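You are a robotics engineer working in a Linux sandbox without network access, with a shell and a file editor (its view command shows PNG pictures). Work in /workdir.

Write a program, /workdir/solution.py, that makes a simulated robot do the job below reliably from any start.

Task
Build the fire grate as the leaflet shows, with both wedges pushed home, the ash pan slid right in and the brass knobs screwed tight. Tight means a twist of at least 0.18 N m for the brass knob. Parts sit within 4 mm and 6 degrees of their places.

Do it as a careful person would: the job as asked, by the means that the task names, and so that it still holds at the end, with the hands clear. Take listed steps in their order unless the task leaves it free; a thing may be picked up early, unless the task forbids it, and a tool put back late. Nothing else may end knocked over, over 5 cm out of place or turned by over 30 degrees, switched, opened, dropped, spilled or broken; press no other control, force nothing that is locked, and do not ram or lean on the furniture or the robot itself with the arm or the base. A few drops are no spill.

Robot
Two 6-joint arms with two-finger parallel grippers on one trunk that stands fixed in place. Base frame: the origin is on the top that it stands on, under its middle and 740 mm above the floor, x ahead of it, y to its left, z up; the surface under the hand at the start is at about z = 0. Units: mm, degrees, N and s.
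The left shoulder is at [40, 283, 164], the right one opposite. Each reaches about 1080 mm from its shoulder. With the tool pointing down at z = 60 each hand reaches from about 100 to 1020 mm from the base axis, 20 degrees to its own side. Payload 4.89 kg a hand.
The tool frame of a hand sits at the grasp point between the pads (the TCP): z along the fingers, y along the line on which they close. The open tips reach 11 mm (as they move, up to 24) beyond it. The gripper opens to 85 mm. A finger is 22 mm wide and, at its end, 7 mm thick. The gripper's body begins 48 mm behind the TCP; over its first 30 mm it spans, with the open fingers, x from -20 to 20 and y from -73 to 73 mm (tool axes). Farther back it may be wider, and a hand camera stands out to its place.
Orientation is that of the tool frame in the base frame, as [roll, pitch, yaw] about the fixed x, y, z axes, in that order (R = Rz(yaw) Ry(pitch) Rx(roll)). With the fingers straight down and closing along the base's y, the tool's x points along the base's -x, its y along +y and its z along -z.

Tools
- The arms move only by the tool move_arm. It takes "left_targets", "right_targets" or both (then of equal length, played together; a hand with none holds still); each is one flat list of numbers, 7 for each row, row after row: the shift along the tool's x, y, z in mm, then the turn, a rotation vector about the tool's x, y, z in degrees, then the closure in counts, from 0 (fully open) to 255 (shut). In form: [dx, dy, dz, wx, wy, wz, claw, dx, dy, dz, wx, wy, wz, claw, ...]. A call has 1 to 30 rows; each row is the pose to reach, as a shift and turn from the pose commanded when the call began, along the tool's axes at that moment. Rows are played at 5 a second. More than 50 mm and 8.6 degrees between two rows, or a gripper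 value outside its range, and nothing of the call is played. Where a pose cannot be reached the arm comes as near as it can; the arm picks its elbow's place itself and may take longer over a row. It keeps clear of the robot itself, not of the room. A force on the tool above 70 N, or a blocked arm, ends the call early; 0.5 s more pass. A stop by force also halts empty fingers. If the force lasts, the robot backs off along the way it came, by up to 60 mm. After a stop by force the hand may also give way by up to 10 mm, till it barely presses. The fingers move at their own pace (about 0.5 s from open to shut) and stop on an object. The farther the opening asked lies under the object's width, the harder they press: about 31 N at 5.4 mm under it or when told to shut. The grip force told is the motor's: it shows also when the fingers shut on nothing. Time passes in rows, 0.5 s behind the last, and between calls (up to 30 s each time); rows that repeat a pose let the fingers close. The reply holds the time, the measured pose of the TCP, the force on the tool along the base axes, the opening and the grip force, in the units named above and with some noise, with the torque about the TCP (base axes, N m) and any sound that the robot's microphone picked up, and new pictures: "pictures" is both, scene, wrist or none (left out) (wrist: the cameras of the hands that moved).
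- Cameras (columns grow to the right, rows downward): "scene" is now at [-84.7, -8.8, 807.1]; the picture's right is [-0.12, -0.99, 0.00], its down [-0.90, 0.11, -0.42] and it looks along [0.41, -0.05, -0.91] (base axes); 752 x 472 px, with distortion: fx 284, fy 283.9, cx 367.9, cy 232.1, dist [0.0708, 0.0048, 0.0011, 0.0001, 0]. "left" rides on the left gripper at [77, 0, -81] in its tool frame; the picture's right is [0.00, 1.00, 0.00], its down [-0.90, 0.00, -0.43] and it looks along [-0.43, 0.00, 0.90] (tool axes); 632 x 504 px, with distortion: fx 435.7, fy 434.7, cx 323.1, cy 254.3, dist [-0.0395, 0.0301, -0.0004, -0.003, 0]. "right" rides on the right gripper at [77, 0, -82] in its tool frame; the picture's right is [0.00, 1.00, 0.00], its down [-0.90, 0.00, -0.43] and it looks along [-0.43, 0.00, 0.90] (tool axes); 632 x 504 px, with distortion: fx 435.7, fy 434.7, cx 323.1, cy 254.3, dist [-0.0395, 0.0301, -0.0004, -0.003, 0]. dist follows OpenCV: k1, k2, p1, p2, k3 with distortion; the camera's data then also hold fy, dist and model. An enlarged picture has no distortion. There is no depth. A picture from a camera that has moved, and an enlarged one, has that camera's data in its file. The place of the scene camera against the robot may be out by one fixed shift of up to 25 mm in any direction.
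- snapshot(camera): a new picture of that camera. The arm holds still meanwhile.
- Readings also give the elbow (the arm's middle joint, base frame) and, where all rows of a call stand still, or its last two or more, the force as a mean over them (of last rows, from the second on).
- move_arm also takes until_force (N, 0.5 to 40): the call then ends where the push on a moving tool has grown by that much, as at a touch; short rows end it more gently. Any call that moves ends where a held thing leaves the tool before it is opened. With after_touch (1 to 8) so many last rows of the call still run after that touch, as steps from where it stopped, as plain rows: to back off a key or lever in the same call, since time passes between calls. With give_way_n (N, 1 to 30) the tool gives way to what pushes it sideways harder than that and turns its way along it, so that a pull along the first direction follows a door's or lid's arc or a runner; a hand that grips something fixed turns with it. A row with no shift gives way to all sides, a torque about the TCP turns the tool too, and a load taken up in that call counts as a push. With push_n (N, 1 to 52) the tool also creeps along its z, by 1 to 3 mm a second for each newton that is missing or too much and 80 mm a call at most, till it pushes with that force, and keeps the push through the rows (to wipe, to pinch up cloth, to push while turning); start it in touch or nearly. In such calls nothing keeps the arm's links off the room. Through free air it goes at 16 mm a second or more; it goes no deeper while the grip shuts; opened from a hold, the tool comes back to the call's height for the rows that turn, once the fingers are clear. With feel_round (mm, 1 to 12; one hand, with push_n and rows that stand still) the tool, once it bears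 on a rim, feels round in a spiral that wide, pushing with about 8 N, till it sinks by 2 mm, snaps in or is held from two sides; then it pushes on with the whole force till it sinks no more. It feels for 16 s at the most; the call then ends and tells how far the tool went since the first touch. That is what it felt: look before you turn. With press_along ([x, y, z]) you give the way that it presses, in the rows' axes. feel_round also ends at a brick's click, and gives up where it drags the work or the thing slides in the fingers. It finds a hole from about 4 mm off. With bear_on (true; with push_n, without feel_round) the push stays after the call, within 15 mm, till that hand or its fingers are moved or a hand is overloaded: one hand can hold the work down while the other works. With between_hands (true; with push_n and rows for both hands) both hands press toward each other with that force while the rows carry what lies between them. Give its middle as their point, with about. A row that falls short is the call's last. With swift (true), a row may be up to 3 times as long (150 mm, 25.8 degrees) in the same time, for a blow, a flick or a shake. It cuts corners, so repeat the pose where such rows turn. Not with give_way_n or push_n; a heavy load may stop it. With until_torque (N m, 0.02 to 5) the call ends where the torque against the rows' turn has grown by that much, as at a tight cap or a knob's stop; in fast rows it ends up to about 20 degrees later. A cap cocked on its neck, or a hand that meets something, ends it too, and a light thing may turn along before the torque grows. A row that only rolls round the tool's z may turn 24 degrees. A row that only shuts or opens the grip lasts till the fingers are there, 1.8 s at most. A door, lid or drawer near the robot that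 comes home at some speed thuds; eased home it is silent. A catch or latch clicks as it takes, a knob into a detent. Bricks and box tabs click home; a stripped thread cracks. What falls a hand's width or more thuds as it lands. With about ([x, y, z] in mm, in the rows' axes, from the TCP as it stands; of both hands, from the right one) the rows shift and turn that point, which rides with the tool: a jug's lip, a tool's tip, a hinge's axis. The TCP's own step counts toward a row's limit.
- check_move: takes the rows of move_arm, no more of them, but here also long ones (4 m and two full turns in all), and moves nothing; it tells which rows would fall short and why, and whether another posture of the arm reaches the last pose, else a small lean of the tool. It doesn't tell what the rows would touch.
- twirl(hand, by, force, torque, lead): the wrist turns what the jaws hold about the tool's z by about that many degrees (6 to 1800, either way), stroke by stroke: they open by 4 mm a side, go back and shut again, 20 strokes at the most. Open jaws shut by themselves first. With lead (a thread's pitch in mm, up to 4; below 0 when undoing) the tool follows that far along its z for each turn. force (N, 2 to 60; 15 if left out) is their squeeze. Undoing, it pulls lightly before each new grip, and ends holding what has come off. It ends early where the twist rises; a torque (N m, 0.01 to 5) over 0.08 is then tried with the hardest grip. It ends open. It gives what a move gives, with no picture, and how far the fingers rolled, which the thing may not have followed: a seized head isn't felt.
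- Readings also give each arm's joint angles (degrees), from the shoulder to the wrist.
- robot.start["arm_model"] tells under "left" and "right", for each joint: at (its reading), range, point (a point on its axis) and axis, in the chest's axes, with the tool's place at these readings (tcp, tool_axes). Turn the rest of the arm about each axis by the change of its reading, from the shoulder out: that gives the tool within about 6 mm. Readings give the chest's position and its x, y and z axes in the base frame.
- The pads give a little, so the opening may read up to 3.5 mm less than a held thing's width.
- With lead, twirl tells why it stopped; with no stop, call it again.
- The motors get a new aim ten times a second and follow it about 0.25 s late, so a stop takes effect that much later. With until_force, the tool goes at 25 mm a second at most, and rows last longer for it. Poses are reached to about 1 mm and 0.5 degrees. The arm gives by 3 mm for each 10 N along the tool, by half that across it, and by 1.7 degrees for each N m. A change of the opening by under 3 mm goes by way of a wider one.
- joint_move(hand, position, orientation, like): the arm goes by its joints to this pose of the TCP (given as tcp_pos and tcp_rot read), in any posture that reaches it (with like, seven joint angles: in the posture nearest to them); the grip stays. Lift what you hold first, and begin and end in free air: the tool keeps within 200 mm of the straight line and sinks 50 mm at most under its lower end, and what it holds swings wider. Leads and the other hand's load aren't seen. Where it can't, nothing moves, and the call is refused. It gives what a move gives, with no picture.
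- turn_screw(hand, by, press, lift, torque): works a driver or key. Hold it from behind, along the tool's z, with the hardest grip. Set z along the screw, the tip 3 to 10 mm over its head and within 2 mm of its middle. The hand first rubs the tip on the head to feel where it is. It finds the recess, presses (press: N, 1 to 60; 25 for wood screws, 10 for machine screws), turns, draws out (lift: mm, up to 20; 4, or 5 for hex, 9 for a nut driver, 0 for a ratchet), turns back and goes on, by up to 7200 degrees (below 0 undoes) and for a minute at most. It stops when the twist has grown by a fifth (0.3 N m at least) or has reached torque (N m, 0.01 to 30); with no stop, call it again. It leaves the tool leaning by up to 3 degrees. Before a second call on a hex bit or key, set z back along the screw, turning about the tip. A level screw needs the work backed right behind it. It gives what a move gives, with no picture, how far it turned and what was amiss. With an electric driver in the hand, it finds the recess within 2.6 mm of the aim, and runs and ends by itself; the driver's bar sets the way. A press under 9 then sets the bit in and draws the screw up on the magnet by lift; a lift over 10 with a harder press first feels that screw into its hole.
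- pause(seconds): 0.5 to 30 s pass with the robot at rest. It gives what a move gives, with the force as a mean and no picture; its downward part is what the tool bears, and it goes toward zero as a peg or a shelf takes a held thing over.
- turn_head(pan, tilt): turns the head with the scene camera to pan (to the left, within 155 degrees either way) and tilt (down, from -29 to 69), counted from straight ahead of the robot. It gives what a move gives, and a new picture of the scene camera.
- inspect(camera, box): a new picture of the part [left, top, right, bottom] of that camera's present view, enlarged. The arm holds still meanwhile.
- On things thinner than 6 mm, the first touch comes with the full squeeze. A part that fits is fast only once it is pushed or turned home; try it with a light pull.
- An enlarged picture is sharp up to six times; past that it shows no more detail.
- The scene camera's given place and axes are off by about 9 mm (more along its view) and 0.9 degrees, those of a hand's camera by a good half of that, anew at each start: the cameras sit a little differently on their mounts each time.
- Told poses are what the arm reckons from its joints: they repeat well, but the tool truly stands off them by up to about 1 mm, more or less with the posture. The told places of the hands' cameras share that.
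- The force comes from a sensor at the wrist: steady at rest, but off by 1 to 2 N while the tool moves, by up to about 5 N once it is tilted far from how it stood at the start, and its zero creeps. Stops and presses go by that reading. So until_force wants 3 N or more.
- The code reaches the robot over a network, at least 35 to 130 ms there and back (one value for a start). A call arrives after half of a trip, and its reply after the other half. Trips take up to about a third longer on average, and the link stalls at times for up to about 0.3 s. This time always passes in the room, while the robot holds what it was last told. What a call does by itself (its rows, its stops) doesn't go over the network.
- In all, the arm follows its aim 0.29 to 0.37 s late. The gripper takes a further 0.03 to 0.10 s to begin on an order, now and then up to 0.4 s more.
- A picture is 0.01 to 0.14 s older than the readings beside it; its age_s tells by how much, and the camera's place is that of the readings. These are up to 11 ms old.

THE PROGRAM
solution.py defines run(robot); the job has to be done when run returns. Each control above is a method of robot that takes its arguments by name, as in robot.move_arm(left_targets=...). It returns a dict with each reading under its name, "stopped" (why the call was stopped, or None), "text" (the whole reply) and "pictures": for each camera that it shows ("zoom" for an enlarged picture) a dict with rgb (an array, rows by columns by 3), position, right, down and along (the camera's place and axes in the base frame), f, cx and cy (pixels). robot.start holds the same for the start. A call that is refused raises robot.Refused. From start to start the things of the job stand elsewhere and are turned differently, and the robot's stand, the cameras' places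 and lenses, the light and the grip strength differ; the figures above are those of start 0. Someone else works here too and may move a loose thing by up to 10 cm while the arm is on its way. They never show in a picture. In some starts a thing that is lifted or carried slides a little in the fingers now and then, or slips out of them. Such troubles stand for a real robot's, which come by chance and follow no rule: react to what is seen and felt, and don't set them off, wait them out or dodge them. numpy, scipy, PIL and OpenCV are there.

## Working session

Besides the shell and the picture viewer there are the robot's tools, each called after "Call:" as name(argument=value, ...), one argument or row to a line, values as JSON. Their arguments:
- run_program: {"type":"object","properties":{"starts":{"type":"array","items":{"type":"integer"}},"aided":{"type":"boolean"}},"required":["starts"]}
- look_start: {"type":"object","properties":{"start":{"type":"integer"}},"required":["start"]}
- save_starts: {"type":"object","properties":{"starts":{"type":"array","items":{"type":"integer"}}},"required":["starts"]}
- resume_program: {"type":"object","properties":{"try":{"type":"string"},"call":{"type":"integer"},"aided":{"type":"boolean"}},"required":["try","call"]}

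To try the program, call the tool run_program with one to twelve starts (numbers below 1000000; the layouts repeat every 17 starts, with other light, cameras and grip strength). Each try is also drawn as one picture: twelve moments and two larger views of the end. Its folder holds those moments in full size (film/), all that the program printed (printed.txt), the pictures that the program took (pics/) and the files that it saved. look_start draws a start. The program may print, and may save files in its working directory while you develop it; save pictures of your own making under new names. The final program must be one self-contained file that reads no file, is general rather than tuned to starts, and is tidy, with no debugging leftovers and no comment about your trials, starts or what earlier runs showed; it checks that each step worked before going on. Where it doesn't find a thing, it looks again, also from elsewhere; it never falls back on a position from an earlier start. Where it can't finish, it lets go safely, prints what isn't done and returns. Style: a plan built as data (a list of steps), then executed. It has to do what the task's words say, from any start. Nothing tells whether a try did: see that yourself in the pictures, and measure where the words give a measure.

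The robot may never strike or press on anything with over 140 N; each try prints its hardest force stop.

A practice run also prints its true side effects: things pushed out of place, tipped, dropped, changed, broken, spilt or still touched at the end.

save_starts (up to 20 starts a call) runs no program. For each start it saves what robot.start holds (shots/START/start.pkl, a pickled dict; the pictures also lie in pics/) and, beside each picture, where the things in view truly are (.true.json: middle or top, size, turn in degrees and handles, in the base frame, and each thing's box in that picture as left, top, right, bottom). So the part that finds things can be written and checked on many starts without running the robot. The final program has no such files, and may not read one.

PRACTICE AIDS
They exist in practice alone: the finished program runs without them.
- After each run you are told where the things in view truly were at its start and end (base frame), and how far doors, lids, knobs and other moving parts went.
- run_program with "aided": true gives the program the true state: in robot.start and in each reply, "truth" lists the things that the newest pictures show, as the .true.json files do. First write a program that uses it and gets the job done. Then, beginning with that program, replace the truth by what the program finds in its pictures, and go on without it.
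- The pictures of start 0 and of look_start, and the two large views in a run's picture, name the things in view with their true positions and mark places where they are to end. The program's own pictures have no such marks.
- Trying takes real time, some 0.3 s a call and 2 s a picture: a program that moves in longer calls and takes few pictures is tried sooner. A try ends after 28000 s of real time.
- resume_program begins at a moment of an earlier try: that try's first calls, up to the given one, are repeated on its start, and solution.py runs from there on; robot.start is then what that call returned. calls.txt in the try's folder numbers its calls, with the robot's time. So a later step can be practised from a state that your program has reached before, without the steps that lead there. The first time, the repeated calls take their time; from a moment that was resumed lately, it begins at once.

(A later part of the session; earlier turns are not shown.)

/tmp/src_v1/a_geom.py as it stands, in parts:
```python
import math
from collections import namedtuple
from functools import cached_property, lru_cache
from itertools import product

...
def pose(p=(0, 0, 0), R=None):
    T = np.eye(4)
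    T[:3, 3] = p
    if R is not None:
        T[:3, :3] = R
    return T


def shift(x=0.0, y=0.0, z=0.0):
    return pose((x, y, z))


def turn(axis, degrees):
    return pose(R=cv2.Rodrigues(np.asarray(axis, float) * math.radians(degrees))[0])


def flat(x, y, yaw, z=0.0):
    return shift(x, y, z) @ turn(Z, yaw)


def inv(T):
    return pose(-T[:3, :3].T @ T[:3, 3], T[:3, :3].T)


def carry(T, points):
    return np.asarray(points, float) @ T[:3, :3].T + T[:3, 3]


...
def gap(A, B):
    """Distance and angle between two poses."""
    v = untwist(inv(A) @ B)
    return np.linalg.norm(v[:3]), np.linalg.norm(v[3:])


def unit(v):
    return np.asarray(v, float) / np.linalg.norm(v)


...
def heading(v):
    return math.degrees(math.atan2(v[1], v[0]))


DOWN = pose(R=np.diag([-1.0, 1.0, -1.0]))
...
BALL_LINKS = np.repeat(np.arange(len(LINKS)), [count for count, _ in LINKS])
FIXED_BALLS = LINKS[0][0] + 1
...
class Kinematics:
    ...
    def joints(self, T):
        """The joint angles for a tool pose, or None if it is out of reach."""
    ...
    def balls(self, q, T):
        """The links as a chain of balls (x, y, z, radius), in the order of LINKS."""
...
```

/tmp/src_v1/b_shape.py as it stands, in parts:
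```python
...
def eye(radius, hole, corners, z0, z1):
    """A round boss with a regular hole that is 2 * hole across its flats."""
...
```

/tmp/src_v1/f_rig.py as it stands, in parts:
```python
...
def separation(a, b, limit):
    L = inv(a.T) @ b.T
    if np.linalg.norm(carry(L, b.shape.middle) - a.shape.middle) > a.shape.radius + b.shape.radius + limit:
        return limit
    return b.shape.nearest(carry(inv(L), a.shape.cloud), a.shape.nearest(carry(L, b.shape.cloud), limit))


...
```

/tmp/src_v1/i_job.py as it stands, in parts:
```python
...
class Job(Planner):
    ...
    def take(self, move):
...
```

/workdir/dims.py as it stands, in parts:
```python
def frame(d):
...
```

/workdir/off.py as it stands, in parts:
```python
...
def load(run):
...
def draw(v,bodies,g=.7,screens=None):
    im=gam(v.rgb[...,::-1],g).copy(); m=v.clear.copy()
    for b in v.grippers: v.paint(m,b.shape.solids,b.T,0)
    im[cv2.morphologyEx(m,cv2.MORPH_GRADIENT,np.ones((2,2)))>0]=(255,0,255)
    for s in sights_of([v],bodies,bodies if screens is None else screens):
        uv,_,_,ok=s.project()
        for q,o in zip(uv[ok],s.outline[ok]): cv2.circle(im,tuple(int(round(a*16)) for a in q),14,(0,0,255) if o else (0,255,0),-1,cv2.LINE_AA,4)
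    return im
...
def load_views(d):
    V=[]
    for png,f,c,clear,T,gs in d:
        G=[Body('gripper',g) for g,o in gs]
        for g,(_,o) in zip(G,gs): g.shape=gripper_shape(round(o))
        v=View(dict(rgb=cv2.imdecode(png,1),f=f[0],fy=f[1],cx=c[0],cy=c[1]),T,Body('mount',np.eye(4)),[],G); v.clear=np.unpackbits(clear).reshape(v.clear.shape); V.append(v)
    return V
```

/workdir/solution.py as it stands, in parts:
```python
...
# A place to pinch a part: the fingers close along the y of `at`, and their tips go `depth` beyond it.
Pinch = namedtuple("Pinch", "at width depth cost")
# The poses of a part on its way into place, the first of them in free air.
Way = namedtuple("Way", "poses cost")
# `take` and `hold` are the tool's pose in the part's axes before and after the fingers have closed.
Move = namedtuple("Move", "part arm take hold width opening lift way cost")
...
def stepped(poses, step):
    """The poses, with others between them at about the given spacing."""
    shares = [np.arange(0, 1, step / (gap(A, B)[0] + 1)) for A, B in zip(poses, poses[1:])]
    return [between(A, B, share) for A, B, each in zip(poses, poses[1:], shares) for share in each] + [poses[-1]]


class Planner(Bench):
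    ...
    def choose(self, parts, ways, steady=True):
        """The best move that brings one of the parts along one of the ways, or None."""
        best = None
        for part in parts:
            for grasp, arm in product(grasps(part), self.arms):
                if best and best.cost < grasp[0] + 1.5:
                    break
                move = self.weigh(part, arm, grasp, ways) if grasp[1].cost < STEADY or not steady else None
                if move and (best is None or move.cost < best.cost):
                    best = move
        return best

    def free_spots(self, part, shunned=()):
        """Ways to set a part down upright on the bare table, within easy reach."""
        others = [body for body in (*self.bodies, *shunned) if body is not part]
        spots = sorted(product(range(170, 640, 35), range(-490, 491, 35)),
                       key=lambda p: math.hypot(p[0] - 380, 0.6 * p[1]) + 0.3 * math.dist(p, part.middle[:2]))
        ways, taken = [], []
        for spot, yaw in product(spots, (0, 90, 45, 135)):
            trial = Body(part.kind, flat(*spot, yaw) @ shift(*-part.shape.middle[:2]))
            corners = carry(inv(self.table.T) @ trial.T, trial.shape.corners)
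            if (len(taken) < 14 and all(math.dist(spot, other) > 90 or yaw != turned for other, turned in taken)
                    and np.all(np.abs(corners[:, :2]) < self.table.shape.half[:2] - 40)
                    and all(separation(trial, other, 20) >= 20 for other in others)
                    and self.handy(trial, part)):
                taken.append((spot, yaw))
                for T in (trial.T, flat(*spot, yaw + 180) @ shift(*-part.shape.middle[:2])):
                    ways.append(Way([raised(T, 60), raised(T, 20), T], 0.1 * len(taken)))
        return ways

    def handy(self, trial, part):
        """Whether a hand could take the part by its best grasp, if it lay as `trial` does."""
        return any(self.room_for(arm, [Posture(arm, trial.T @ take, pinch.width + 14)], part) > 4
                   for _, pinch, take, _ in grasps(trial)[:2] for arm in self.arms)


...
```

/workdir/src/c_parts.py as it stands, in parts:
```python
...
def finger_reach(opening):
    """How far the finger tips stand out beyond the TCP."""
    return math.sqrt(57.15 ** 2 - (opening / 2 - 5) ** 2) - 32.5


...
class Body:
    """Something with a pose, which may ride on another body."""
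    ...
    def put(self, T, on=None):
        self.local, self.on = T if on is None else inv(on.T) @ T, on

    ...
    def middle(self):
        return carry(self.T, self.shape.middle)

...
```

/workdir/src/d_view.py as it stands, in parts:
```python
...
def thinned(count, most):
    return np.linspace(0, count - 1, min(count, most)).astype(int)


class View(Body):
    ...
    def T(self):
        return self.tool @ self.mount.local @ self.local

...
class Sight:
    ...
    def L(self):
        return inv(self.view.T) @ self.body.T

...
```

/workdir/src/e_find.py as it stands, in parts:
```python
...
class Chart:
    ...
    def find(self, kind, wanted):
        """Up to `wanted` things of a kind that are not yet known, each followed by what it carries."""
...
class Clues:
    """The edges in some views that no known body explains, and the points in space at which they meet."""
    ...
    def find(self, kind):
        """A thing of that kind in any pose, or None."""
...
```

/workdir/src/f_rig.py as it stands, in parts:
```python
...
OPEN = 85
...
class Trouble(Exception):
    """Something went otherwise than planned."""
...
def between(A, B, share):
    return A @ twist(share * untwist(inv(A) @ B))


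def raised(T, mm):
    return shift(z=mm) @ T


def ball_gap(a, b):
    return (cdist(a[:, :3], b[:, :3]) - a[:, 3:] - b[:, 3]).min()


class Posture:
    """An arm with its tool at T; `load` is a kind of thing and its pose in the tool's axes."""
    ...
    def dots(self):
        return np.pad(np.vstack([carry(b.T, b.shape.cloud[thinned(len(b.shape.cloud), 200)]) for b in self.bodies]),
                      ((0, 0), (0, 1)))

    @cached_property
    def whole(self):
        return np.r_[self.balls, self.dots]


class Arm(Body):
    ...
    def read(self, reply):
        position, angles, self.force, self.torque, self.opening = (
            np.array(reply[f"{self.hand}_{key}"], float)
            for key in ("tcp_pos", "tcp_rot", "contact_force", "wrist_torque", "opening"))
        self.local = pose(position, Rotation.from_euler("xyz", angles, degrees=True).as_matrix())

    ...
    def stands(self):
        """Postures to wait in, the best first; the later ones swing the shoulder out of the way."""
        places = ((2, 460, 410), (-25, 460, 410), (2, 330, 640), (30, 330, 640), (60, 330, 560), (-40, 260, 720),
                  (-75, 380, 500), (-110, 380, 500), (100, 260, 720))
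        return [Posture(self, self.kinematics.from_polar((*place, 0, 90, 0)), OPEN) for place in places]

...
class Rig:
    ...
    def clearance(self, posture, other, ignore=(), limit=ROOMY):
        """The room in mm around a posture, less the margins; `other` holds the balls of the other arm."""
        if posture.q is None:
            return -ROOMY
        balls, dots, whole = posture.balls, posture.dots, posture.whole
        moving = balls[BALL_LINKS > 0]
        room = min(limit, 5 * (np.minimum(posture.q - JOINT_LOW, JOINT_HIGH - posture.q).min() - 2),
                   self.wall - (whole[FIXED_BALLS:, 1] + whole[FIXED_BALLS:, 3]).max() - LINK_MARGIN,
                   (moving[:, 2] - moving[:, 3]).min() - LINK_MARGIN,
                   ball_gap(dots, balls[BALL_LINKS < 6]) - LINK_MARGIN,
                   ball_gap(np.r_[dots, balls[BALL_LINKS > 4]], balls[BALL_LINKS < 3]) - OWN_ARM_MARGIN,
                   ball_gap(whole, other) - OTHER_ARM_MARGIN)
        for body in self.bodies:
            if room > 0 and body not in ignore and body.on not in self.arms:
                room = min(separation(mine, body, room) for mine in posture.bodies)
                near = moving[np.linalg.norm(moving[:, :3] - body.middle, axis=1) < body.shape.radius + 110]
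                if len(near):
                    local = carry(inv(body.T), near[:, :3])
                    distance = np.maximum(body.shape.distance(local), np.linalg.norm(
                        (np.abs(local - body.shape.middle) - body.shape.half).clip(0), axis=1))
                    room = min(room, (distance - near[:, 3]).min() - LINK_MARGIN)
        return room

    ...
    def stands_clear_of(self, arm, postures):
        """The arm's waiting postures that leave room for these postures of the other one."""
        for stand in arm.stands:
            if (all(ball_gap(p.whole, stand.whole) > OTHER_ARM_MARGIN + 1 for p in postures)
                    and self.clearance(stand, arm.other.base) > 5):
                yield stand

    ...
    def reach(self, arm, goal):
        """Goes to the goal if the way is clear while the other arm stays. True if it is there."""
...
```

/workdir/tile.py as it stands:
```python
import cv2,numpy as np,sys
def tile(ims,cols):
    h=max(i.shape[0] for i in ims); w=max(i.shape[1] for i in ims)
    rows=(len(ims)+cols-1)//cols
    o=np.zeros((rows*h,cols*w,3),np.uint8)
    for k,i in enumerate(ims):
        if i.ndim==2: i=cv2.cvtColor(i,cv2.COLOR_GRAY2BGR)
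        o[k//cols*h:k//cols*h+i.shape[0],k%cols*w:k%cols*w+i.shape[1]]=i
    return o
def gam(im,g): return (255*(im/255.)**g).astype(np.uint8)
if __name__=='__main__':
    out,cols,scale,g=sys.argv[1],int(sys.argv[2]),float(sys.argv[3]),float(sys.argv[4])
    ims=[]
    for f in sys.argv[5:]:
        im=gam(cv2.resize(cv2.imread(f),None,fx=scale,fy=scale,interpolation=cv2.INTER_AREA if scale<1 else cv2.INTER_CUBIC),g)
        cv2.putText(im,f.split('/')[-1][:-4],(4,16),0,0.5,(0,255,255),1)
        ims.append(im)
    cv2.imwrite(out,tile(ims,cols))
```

```bash
cd /workdir && cat > t40.py <<'EOF'
from off import *
run=sys.argv[1]
for n in map(int,sys.argv[2:]):
    d=pickle.load(open(f'runs/{run}/drop{n}.pkl','rb')); V=load_views(d['views']); B=[Body(k,T) for k,T in d['bodies']]; tab=Body('table',d['table'])
    t=time.time(); c=Clues(V,tab,B); t1=time.time(); b=c.find(d['kind'])
    print(n,d['kind'],len(V),'%.1f %.1f'%(t1-t,time.time()-t1),b and b.middle,b and b.T[2,:3], b and b.lowest)
    print('    ',[(x['name'] if 'name' in x else x, ) for x in d['truth']][:0],[{k:v for k,v in x.items() if k!='box'} for x in d['truth'] if d['kind'].split()[0] in str(x)][:0])
    seen=set()
    for x in d['truth']:
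        s=str({k:v for k,v in x.items() if 'box' not in k and k!='camera'})
        if d['kind'].split()[0] in s and s not in seen: seen.add(s); print('     ',s[:170])
    ims=[]
    for v in V:
        im=np.zeros((504,752,3),np.uint8); a=draw(v,[b] if b else [],screens=B); im[:a.shape[0],:a.shape[1]]=a; ims.append(im[:,:700])
    while len(ims)<6: ims.append(ims[0]*0)
    cv2.imwrite(f'v/drop{n}.jpg',np.vstack([np.hstack(ims[:3]),np.hstack(ims[3:6])]))
EOF
python3 t40.py 014_start12 2 4 5 7 8
```

```text
   hunt post 5929 [118, 150, 151, 149, 151, 142] [0.45, 0.88, 0.88, 0.88, 0.88, 0.63]
2 post 5 0.5 1.4 [243.92  25.02   9.26] [-0.55 -0.83  0.05] -2.351598325203658
     [] []
      {'name': 'front post', 'centre': [244.0, 25.0, 12.0], 'size': [23.0, 23.0, 129.0], 'yaw': 98.0, 'tilt': 87, 'foot_top_z': [-8.0, 32.0]}
      {'name': 'front post', 'centre': [445.0, -364.0, 69.0], 'size': [23.0, 23.0, 129.0], 'yaw': -90.0, 'tilt': 0, 'foot_top_z': [4.0, 133.0]}
   hunt plain rail 7121 [144, 143, 145, 130, 98, 151] [0.89, 0.89, 0.88, 0.88, 0.68, 0.9]
4 plain rail 5 0.5 1.7 [ 225.2  -231.26   14.55] [-0.01  0.01 -1.  ] 6.6361450751157385
     [] []
      {'name': 'plain rail', 'centre': [225.0, -230.0, 15.0], 'size': [270.0, 26.0, 12.0], 'yaw': -170.0, 'tilt': 1, 'foot_top_z': [6.0, 23.0]}
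   hunt bar 7785 [157, 156, 153, 84, 142, 111] [0.89, 0.89, 0.89, 0.31, 0.89, 0.48]
5 bar 5 0.5 1.4 [297.74 337.44  19.16] [-0. -0.  1.] -0.9153133668310983
     [] []
      {'name': 'grate bar', 'centre': [285.0, 33.0, 38.0], 'size': [159.0, 12.0, 41.0], 'yaw': 51.0, 'tilt': 72, 'foot_top_z': [-9.0, 85.0]}
      {'name': 'grate bar', 'centre': [298.0, 338.0, 20.0], 'size': [159.0, 12.0, 41.0], 'yaw': -66.0, 'tilt': 0, 'foot_top_z': [0.0, 41.0]}
      {'name': 'grate bar', 'centre': [371.0, 94.0, 63.0], 'size': [159.0, 12.0, 41.0], 'yaw': -179.0, 'tilt': 0, 'foot_top_z': [43.0, 84.0]}
      {'name': 'grate bar', 'centre': [186.0, 322.0, 20.0], 'size': [159.0, 12.0, 41.0], 'yaw': 94.0, 'tilt': 0, 'foot_top_z': [0.0, 41.0]}
      {'name': 'grate bar', 'centre': [373.0, -61.0, 63.0], 'size': [159.0, 12.0, 41.0], 'yaw': 1.0, 'tilt': 0, 'foot_top_z': [43.0, 84.0]}
      {'name': 'grate bar', 'centre': [371.0, 126.0, 63.0], 'size': [159.0, 12.0, 41.0], 'yaw': 1.0, 'tilt': 0, 'foot_top_z': [43.0, 84.0]}
      {'name': 'grate bar', 'centre': [373.0, -30.0, 63.0], 'size': [159.0, 12.0, 41.0], 'yaw': 1.0, 'tilt': 0, 'foot_top_z': [43.0, 84.0]}
   hunt keeper 7226 [127, 121, 127, 113, 94, 128] [0.91, 0.86, 0.91, 0.73, 0.55, 0.91]
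7 keeper 5 0.6 1.8 [430.62  33.04  55.97] [ 0.34  0.4  -0.85] 0.31480552092615
     [] []
      {'name': 'flat keeper', 'centre': [431.0, 34.0, 55.0], 'size': [284.0, 23.0, 8.0], 'yaw': -37.0, 'tilt': 30, 'foot_top_z': [0.0, 111.0]}
   hunt knob 6749 [82, 84, 83, 84, 87, 84] [0.43, 0.35, 0.28, 0.4, 0.44, 0.25]
8 knob 5 0.6 1.4 None None None
     [] []
```

View /workdir/v/drop8.jpg

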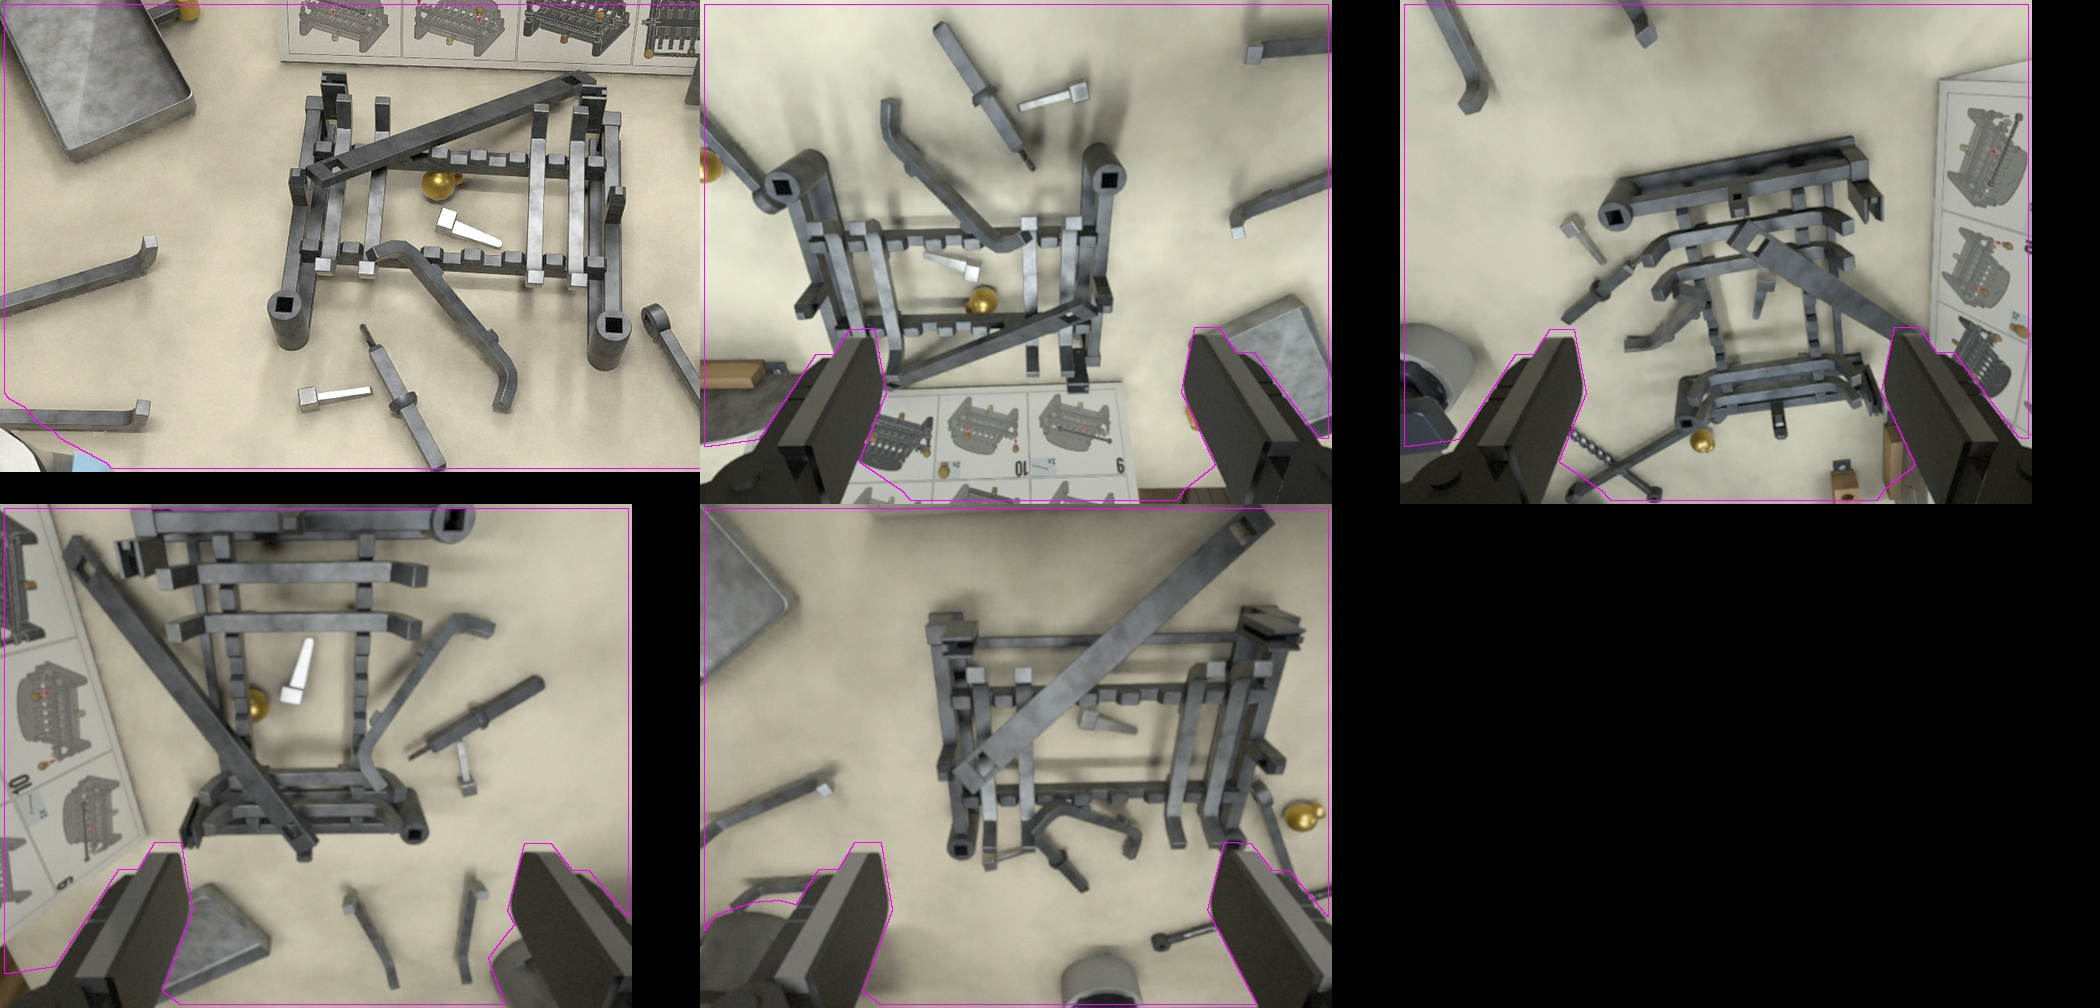

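```bash
cd /workdir && cat pr.sh; for r in 010_start12 012_start12 013_start12; do grep -E "^CHECK|grip|seat|lifted" runs/$r/printed.txt | sed -e 's/  */ /g' | awk '/CHECK/{printf "\n%s %s:",$3,$4; next} /lifted/{sub(/.*F /,"F"); printf " %s",$0; next} {$2=""; printf " %s",$0}' | cut -c1-230; done | tail -22
```

```text
#!/bin/bash
# usage: pr.sh run [from-pattern]
sed -n "/${2:-.}/,\$p" /workdir/runs/$1/printed.txt | grep -v '^ *$' | grep -v '^  File\|^    [a-z].*(\|^ *[~^]\|Traceback\|     frame \|  down \|  lifted \|: touch$' | tr -s ' ' | cut -c1-${W:-190}
bar 3: F[-0.2 0.2 -2.1] M [-3. -7. -1.] w 12.0 grip  [0.81, 0.76] [ 0.5 -0.2 -0.3 -0.4 -0.1 -0.2] seat  0.94 [ -0.3 0.2 0.5 -0.1 1.5 -179.5]
bar 5: F[ 0.1 0.5 -2.2] M [-7. 2. -2.] w 12.0 grip  [0.81, 0.77] [ 0.1 -0.2 -0.4 0.1 -0.1 -0.2] seat  0.97 [ 0.1 0. 0.5 -1.1 -0. 0. ]
bar 4: F[-0.2 0.1 -1.8] M [-1. -2. -2.] w 12.0 grip  [0.89, 0.85] [ 0.1 -0.4 -0.8 0.4 0.4 -0.2] seat  0.97 [-0.5 0.5 0.3 0.5 0.2 -0.2]
keeper call: F[-0.2 0.2 -3.6] M [-4. -3. -2.] w 22.8 grip  [0.96, 0.91] [-0.1 -0.3 -0.7 0.7 0.2 -0.4] seat  0.91 [ -0.3 0.5 0.8 -0.1 -1.4 179.9]
left wedge: F[-0.3 0.5 -0.7] M [-7. -5. -1.] w 14.0 grip  [0.95, 0.9] [-0.4 -0.2 -0.3 0.1 -0.4 0. ] seat  0.94 [ 4. 0.4 0.2 -0.8 0.1 0.4]
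right wedge: F[-0.5 0.3 0.1] M [-1. -7. 4.] w 14.0 F[-0.1 0.4 -0.3] M [-3. -1. 0.] w 14.0 grip  [0.95, 0.9] [-0.6 -0.1 0.5 0.1 -0.5 0.1] seat  0.92 [ 5.2 0.4 0.1 1.3 -0.2 0.7]
fireback call: F[ 0.3 0.7 -4.6] M [-7. 4. -2.] w 5.6 grip  [0.67, 0.83] [-4.5 -0.3 -0.4 -0.1 0.1 -0.3] seat  0.8 [-0.7 -0.3 0.4 0. 0.1 0.2]
ash pan:

left wedge: F[ 0. 0.2 -0.8] M [-4. 0. 0.] w 14.0 grip  [0.9, 0.88] [-0.3 -0.3 -0.7 0.2 -0.2 0.3] seat  0.96 [ 3.7 0.1 0.5 -1.1 0.2 0.7]
right wedge: F[-0.6 0.7 0.2] M [-4. -5. 6.] w 14.0 F[ 0.1 0.4 -0.3] M [-6. 0. -1.] w 14.0 grip  [0.96, 0.9] [-0.1 -0.1 0.4 0.1 -0.8 -0. ] seat  0.93 [ 3.4 0.2 0.4 -0. 0.1 0.1]
fireback call: F[ 0. 0.5 -4. ] M [-7. -1. -1.] w 5.6 grip  [0.9, 0.85] [-0.3 -0.4 -0.5 -0. -0.2 -0.3] seat  0.81 [ 0.1 -0.2 0.4 0.1 0.2 0. ]
ash pan: F[-0.1 0.2 -4.9] M [-28. -20. 0.] w 14.0 grip  [0.83, 0.82] [-0.5 0.1 0.2 0. -0.2 -0. ] seat  0.75 [-0.8 0.7 -1.3 -0.3 0.7 0.7]
left post: F[ 0.4 0.5 -0.8] M [-8. 4. -1.] w 12.0 grip  [0.97, 0.92] [ 0.3 -0.5 -0.3 0.3 0.2 0.3] seat  0.96 [-0.2 -0.3 0.3 -0.2 -0. 90.5]
right post: F[ 0.3 0.7 -0.9] M [-10. 2. -3.] w 12.0 grip  [0.95, 0.9] [ 0.1 -0.3 -0.3 0.1 0.4 -0. ] seat  0.94 [-0.4 -0.1 -0.2 -0.2 0.1 0.4]
plain rail: self.travel(arm,  if stand is arm.stands[0] else stand.gripper.T)

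plain rail: F[-0.1 0.6 -3.3] M [-9. -2. -1.] w 12.0 grip  [0.89, 0.77] [ 0.8 -0.3 -0.9 -0.3 0.1 -0.2] seat  0.78 [ 0.4 -0.1 1. -0.3 -1.1 -179.7]
twisted rail: F[ 0.1 0.6 -2.4] M [-9. 1. -1.] w 11.6 grip  [0.78, 0.74] [ 0.2 0.2 0. -0.2 0. -0.4] seat  0.71 [ 0.1 0.8 -0.4 -0.2 -4.6 179.9]
left knob: F[ 0.1 0.5 -1.5] M [-7. 1. -2.] w 27.2 grip  [0.88, 0.83] [-0.1 -0.2 -0.6 0.1 -0.2 -0. ] seat  0.91 [-0.7 -0.6 -0. -0.4 0.4 -5.6]
right knob: F[ 0. 0.2 -1.2] M [-2. -1. -3.] w 26.8 grip  [0.92, 0.86] [-0. -0.1 -0.6 -0. 0.2 -0. ] seat  0.94 [ 0. 0. 0.3 -0.4 -0.4 54.8]
end call:
```

```bash
cd /workdir && mkdir -p old && cp -r src old/src_ctx3 && cat > src/h_plan.py <<'EOF'


# ---------------------------------------------------------------------------
# Choosing a hand and a grasp
# ---------------------------------------------------------------------------

# A place to pinch a part: the fingers close along the y of `at`, and their tips go `depth` beyond it.
Pinch = namedtuple("Pinch", "at width depth cost")
# `take` and `hold` are the tool's pose in the part's axes before and after the fingers have closed.
# A part is only fitted with a steady grasp.
Grasp = namedtuple("Grasp", "take hold width steady cost")
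# The poses of a part on its way to somewhere, the first of them in free air.
Way = namedtuple("Way", "poses cost")
Move = namedtuple("Move", "part arm grasp opening lift way cost")

ENDWISE, EDGEWISE = turn(Z, 90), turn(X, 90)


def pinches(width, depth, places, facing=np.eye(4)):
    return [Pinch(shift(x, y, z) @ facing, width, depth, cost) for x, y, z, cost in places]


def along(offsets, z, per_mm, cost=0.0):
    return [(x, 0, z, cost + per_mm * abs(x)) for x in sorted({s * x for x in offsets for s in (-1, 1)})]


PINCHES = {
    "bar": (pinches(11.8, 6, along((0, 12, 23, 34, 45), 10, 0.03)) + pinches(11.8, 12, along((71,), 30, 0.07))
            + pinches(11.8, 1, along((0, 23), 10, 0.03, 1.5))),
    "keeper": pinches(22.6, 4, along((0, 15.5, 31, 46.5), 4, 0.08)),
    "wedge": pinches(13.4, 6, [(-2, 0, 9, 0)]),
    "fireback": pinches(5, 10, along((0, 20), 74, 0.08)),
    "pan": pinches(14, 10, [(0, -73.3, 14, 0)], ENDWISE),
    "post": pinches(11.6, 14, [(0, 0, 88, 0)]) + pinches(11.6, 14, [(0, 0, 88, 0)], ENDWISE),
    "plain rail": pinches(11.4, 5, along((0, 15.5, 46.5), 6, 0.08)),
    "twisted rail": pinches(11, 6, along((0, 15, 35), 6, 0.08)),
    "knob": [p for yaw in range(0, 180, 30) for p in pinches(28, 12, [(0, 0, 20.4, 0)], turn(Z, yaw))],
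}
# Pinches that only serve to get a part out of an awkward place or pose.
MAKESHIFTS = {
    "bar": pinches(14.6, 5, along((33, 45), 7.3, 0.05), EDGEWISE) + pinches(9.6, 5, along((0, 14), 9.8, 0, 2), EDGEWISE),
    "keeper": pinches(22.6, 4, along((75, 100), 4, 0.08)) + pinches(8, 8, along((0, 35), 4, 0), EDGEWISE),
    "wedge": pinches(5.2, 4, [(30, 0, 4.5, 1)]) + pinches(10.7, 4, [(30, 0, 5.3, 1)], EDGEWISE),
    "fireback": pinches(77, 4, along((99,), 38.4, 0), EDGEWISE),
    "post": [p for yaw in (0, 90) for p in pinches(11.6, 6, [(0, 0, 40, 1), (0, 0, 14, 3)], turn(Z, yaw))],
    "plain rail": pinches(11.4, 5, along((77.5, 95), 6, 0.08)) + pinches(10.5, 5, along((0, 35), 5.8, 0), EDGEWISE),
    "twisted rail": pinches(11, 6, along((70, 95), 6, 0.08)) + pinches(11, 6, along((0, 35), 6, 0), EDGEWISE),
}
PITCHES = sorted(range(-165, 181, 15), key=abs)
ROLLS = {"bar": (0, -10, 10, -20, 20)}
ROLLING = ("post", "knob")
PAD = 11.0
APPROACH = 75.0
# How far a part is lifted straight up, and then back along the fingers.
LIFTS = ((30, 30), (30, 10), (85, 10))


def grasps(part):
    """The ways to take hold of a part as it lies, the best first."""
    spin = turn(Z, heading(part.T[2]) if part.kind in ROLLING and abs(part.T[2, 2]) < 0.9 else 0)
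    T, found, proper = part.T @ spin, [], PINCHES[part.kind]
    for (index, pinch), pitch, roll in product(enumerate(proper + MAKESHIFTS.get(part.kind, [])), PITCHES,
                                               ROLLS.get(part.kind, (0,))):
        square = pinch.at @ turn(Y, pitch)
        slope, cant, upright, height = (T @ square)[2]
        lean = math.degrees(math.acos(np.clip(upright, -1, 1)))
        if lean < 50:
            height -= 1.5 + (pinch.width / 2 + 11) * abs(cant + math.sin(math.radians(roll)))
            edge = PAD * (np.clip(height / (pinch.depth * upright + PAD * abs(slope)), 0.2, 1) if lean > 25 else 1)
            depth = min(pinch.depth, (height - edge * abs(slope)) / upright)
            cost = pinch.cost + 0.05 * lean + 0.25 * abs(roll) + 0.3 * (pinch.depth - depth)
            steady = index < len(proper) and (pitch == 0 or part.kind != "knob")
            for flip in (0, 180) if depth > -2 else ():
                tool = flat(np.sign(slope) * (PAD - edge), 0, flip, finger_reach(pinch.width) - depth) @ DOWN
                found.append(Grasp(spin @ square @ turn(X, roll) @ tool, square @ tool, pinch.width, steady, cost))
    return sorted(found, key=lambda grasp: grasp.cost)


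def lifting(tool, lift):
    return [raised(tool, lift[0]), raised(tool, lift[0]) @ shift(z=-lift[1])]


def stepped(poses, step):
    """The poses, with others between them at about the given spacing."""
    shares = [np.arange(0, 1, step / (gap(A, B)[0] + 1)) for A, B in zip(poses, poses[1:])]
    return [between(A, B, share) for A, B, each in zip(poses, poses[1:], shares) for share in each] + [poses[-1]]


class Planner(Bench):
    def __init__(self, robot):
        super().__init__(robot)
        self.failed = []

    def room_for(self, arm, postures, part=None):
        room = 10.0
        for posture in postures:
            room = self.clearance(posture, arm.other.base, [part], room) if room > 0 else room
        return room

    def weigh(self, part, arm, grasp, ways):
        """The best move with this hand and grasp, or None. Without any ways, the part is only lifted."""
        tool, width, load = part.T @ grasp.take, grasp.width, (part.kind, inv(grasp.hold))
        if arm.kinematics.joints(tool) is None:
            return None
        for play in (22, 14, 9, 5):
            taking = [Posture(arm, tool @ shift(z=-back), width + play) for back in (0, 12, 25, 50, APPROACH)]
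            room = self.room_for(arm, taking, part)
            if room > play / 4:
                break
        if room < 0.7 or separation(taking[0].gripper, part, 1) < 0:
            return None
        for lift in LIFTS:
            lifted = [Posture(arm, T, width, load) for T in lifting(tool, lift)]
            if self.room_for(arm, lifted[1:], part) > 4:
                break
        else:
            return None
        cost = grasp.cost + 2 / room + 5 / play + 3 * sum(a is arm and sum(gap(T, tool)) < 25 for a, T in self.failed)
        move, best = Move(part, arm, grasp, min(OPEN, width + play), lift, None, cost), None
        for way in ways or [Way([lifted[-1].bodies[1].T], 0)]:
            tools = [P @ grasp.hold for P in way.poses]
            if best and best.cost < cost + way.cost + 0.5 or any(arm.kinematics.joints(T) is None for T in tools):
                continue
            placing = [Posture(arm, tools[-1], width + 6), *(Posture(arm, T, width) for T in stepped(tools, 20)),
                       Posture(arm, tools[0], width, load)]
            room = min(self.room_for(arm, placing, part), 8 * placing[0].gripper.lowest, 8 * taking[0].gripper.lowest)
            stand = room > 0.7 and next(self.stands_clear_of(arm.other, taking + lifted), None)
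            if stand and any(self.stands_clear_of(arm.other, placing)):
                stretch = sum(max(0, 50 - p.q[2]) for p in (taking[0], placing[0]))
                total = (cost + way.cost + 2 / room + 0.05 * stretch + 0.002 * abs(taking[0].q[5] - placing[0].q[5])
                         + 0.004 * (taking[0].q[0] + placing[0].q[0]) + (stand is not arm.other.stands[0]))
                if best is None or total < best.cost:
                    best = move._replace(way=way, cost=total)
        return best

    def choose(self, parts, ways, steady=True):
        """The best move that brings one of the parts along one of the ways, or None."""
        best = None
        for part in parts:
            for grasp, arm in product(grasps(part), self.arms):
                if best and best.cost < grasp.cost + 1.5:
                    break
                move = self.weigh(part, arm, grasp, ways) if grasp.steady or not steady else None
                if move and (best is None or move.cost < best.cost):
                    best = move
        return best

    # Passing a part from hand to hand

    def meeting_poses(self, giver, hold, take):
        """Poses for a part at which both hands point about equally far down, preferably not over the frame."""
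        up, sideways = -unit(hold[:3, 2] + take[:3, 2]), giver.side * unit(take[:3, 2] - hold[:3, 2])
        axes = pose((hold[:3, 3] + take[:3, 3]) / 2, np.c_[np.cross(sideways, up), sideways, up])
        spots = sorted(product((300, 400, 500), (-260, -130, 0, 130, 260), (0, -30, 30), (130, 230)),
                       key=lambda s: s[3] + abs(s[2]) - min(250, math.dist(s[:2], self.frame.middle[:2])))
        return [flat(*spot) @ inv(axes) for spot in spots]

    def meeting(self, part, giver, hold, width, ways):
        """Where a hand can hold out a part, and the other hand's move from there; or None."""
        taker, found, before = giver.other, None, (part.local, part.on)
        fingers = Posture(giver, hold, width + 10).gripper
        for grasp in grasps(Body(part.kind, shift(z=100))):
            approach = [grasp.take @ shift(z=-back) for back in (0, 25, APPROACH)]
            if (found or not grasp.steady or grasp.cost > 2.4 or abs(hold[:3, 2] @ grasp.take[:3, 2] + 0.15) > 0.65
                    or min(separation(Posture(taker, T, grasp.width + 22).gripper, fingers, 8) for T in approach) < 8):
                continue
            for T in self.meeting_poses(giver, hold, grasp.take):
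                giving = Posture(giver, T @ hold, width, (part.kind, inv(hold)))
                if self.clearance(giving, taker.base, [part]) > 15 and all(
                        self.clearance(p, giving.balls, [part]) > 10 and self.clearance(giving, p.balls, [part]) > 10
                        for p in (Posture(taker, T @ each, grasp.width + 22) for each in approach)):
                    part.put(T)
                    move = self.weigh(part, taker, grasp, ways)
                    found = move and (T, move)
                    break
        part.local, part.on = before
        return found

    def choose_giver(self, parts, ways):
        """A move that lifts one of the parts so that the other hand can take it along one of the ways, or None."""
        for part in parts:
            moves = (self.weigh(part, arm, grasp, []) for grasp, arm in product(grasps(part), self.arms))
            for move in sorted(islice(filter(None, moves), 24), key=lambda move: move.cost):
                if self.meeting(part, move.arm, move.grasp.hold, move.grasp.width, ways):
                    return move
        return None

    # Setting a part aside

    def free_spots(self, part, shunned=()):
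        """Ways to set a part down upright on the bare table, within easy reach."""
        others = [body for body in (*self.bodies, *shunned) if body is not part]
        spots = sorted(product(range(170, 640, 35), range(-490, 491, 35)),
                       key=lambda p: math.hypot(p[0] - 380, 0.6 * p[1]) + 0.3 * math.dist(p, part.middle[:2]))
        ways, taken = [], []
        for spot, yaw in product(spots, (0, 90, 45, 135)):
            trial = Body(part.kind, flat(*spot, yaw) @ shift(*-part.shape.middle[:2]))
            corners = carry(inv(self.table.T) @ trial.T, trial.shape.corners)
            if (len(taken) < 14 and all(math.dist(spot, other) > 90 or yaw != turned for other, turned in taken)
                    and np.all(np.abs(corners[:, :2]) < self.table.shape.half[:2] - 40)
                    and all(separation(trial, other, 20) >= 20 for other in others)
                    and self.handy(trial, part)):
                taken.append((spot, yaw))
                for T in (trial.T, flat(*spot, yaw + 180) @ shift(*-part.shape.middle[:2])):
                    ways.append(Way([raised(T, 60), raised(T, 20), T], 0.1 * len(taken)))
        if not ways:
            raise Trouble(f"there is no free spot for the {part.kind}")
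        return ways

    def handy(self, trial, part):
        """Whether a hand could take the part by its best grasp, if it lay as `trial` does."""
        return any(self.room_for(arm, [Posture(arm, trial.T @ grasp.take, grasp.width + 14)], part) > 4
                   for grasp in grasps(trial)[:2] for arm in self.arms)
EOF
python3 - <<'EOF'
import re
p='/workdir/src/a_geom.py'; s=open(p).read()
s=s.replace("from collections import namedtuple","from collections import Counter, namedtuple").replace("from itertools import product","from itertools import islice, product")
open(p,'w').write(s)
p='/workdir/src/f_rig.py'; s=open(p).read()
s=s.replace('''        return np.pad(np.vstack([carry(b.T, b.shape.cloud[thinned(len(b.shape.cloud), 200)]) for b in self.bodies]),
                      ((0, 0), (0, 1)))

    @cached_property
    def whole(self):
        return np.r_[self.balls, self.dots]
''','''        """The gripper, and then any load, as balls of no size."""
        return [np.pad(carry(b.T, b.shape.cloud[thinned(len(b.shape.cloud), 200)]), ((0, 0), (0, 1))) for b in self.bodies]

    @cached_property
    def whole(self):
        """All of it as balls; a load may come nearer to the other arm than the hand itself."""
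        return np.vstack([self.balls, self.dots[0], *(dots - (0, 0, 0, 12) for dots in self.dots[1:])])
''')
s=s.replace('''        balls, dots, whole = posture.balls, posture.dots, posture.whole
''','''        balls, dots, whole = posture.balls, np.vstack(posture.dots), posture.whole
''').replace("whole[FIXED_BALLS:, 3]).max()","whole[FIXED_BALLS:, 3].clip(0)).max()").replace("ball_gap(np.r_[dots, balls[BALL_LINKS > 4]]","ball_gap(np.r_[posture.dots[0], balls[BALL_LINKS > 4]]")
open(p,'w').write(s)
EOF
grep -n "left the tool" -B3 -A3 runs/010_start1/printed.txt | cut -c1-250 | head -30; python3 - <<'EOF'
import pickle
for run,c in (('010_start1',180),('010_start3',160),('010_start14',122),('010_start5',216)):
    f=open(f'/workdir/runs/{run}/log.pkl','rb'); L=[]
    while True:
        try: L.append(pickle.load(f))
        except EOFError: break
    for n,name,kw,r in L:
        if c-3<=n<=c and 'left_tcp_pos' in r:
            h=[k for k in kw if 'targets' in k][0].split('_')[0]
            print(run,n,name,len(kw[h+'_targets'])//7,r['time'],r[h+'_tcp_pos'],r[h+'_opening'],r[h+'_finger_force'],r['stopped'])
EOF
```

```text
85-     look 175 0.97 [0.6 0.4 0.  0.  0.  0.2]
86-     down 177 [ 0.6 -0.2 -0.1  0.2  0.2 -0.1] F [0.5 0.4 0.5] M [-5.  4.  0.] w 33.2
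87-     lifted 179 F [ 0.5  0.6 -1.9] M [-8.  2. -2.] w 12.0
88:      [180] stopped in row 8 (right hand): the held thing left the tool; the commanded pose is now the measured one
89-Traceback (most recent call last):
90-  File "solution.py", line 1593, in run
91-    try: job.perform(PLAN[i])
--
101-    ~~~~~~~~~~~^^^^^^^^^^^^^^^^^^^^^^^^
102-  File "solution.py", line 956, in follow
103-    raise Trouble(f"the {arm.hand} arm ended {distance:.0f} mm short ({stopped or 'no stop was told'})")
104:<run_path>.Trouble: the right arm ended 192 mm short (stopped in row 8 (right hand): the held thing left the tool; the commanded pose is now the measured one)
105-
106-                                                                                                    
107-                                                                                                    Traceback (most recent call last):
  File "<stdin>", line 3, in <module>
FileNotFoundError: [Errno 2] No such file or directory: '/workdir/runs/010_start1/log.pkl'
```

```bash
cd /workdir && ls runs/010_start1 | head -30 | tr '\n' ' '; echo; for x in "010_start1 180" "010_start3 160" "010_start14 122" "010_start5 216"; do set -- $x; awk -v c=$2 'NR>=c-3 && NR<=c+1' runs/$1/calls.txt | cut -c1-150; grep -E "^ +\[$2\]" runs/$1/printed.txt | cut -c1-200; echo; done
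```

```text
calls.txt ck00.pkl ck01.pkl ck02.pkl ck03.pkl ck04.pkl ck05.pkl ck06.pkl film film.png o0053_look.jpg o0062_grip.jpg o0070_seat.jpg o0073_look.jpg o0082_grip.jpg o0090_seat.jpg o0093_look.jpg o0102_grip.jpg o0110_seat.jpg o0114_look.jpg o0123_grip.jpg o0131_seat.jpg o0135_look.jpg o0144_grip.jpg o0152_seat.jpg o0155_look.jpg o0164_grip.jpg o0172_seat.jpg o0175_look.jpg pics 
177 312.6 s move_arm
178 313.9 s move_arm
179 316.0 s move_arm
180 318.3 s move_arm
      [180] stopped in row 8 (right hand): the held thing left the tool; the commanded pose is now the measured one

157 283.4 s move_arm
158 284.9 s move_arm
159 286.9 s move_arm
160 289.3 s move_arm
      [160] heard: thud stopped in row 9 (left hand): the held thing left the tool; the commanded pose is now the measured one

119 250.7 s move_arm
120 252.2 s move_arm
121 254.3 s move_arm
122 255.2 s move_arm
      [122] stopped in row 1 (left hand): the held thing left the tool; the commanded pose is now the measured one

213 370.0 s snapshot
214 371.9 s move_arm
215 374.4 s move_arm
216 375.7 s move_arm
```

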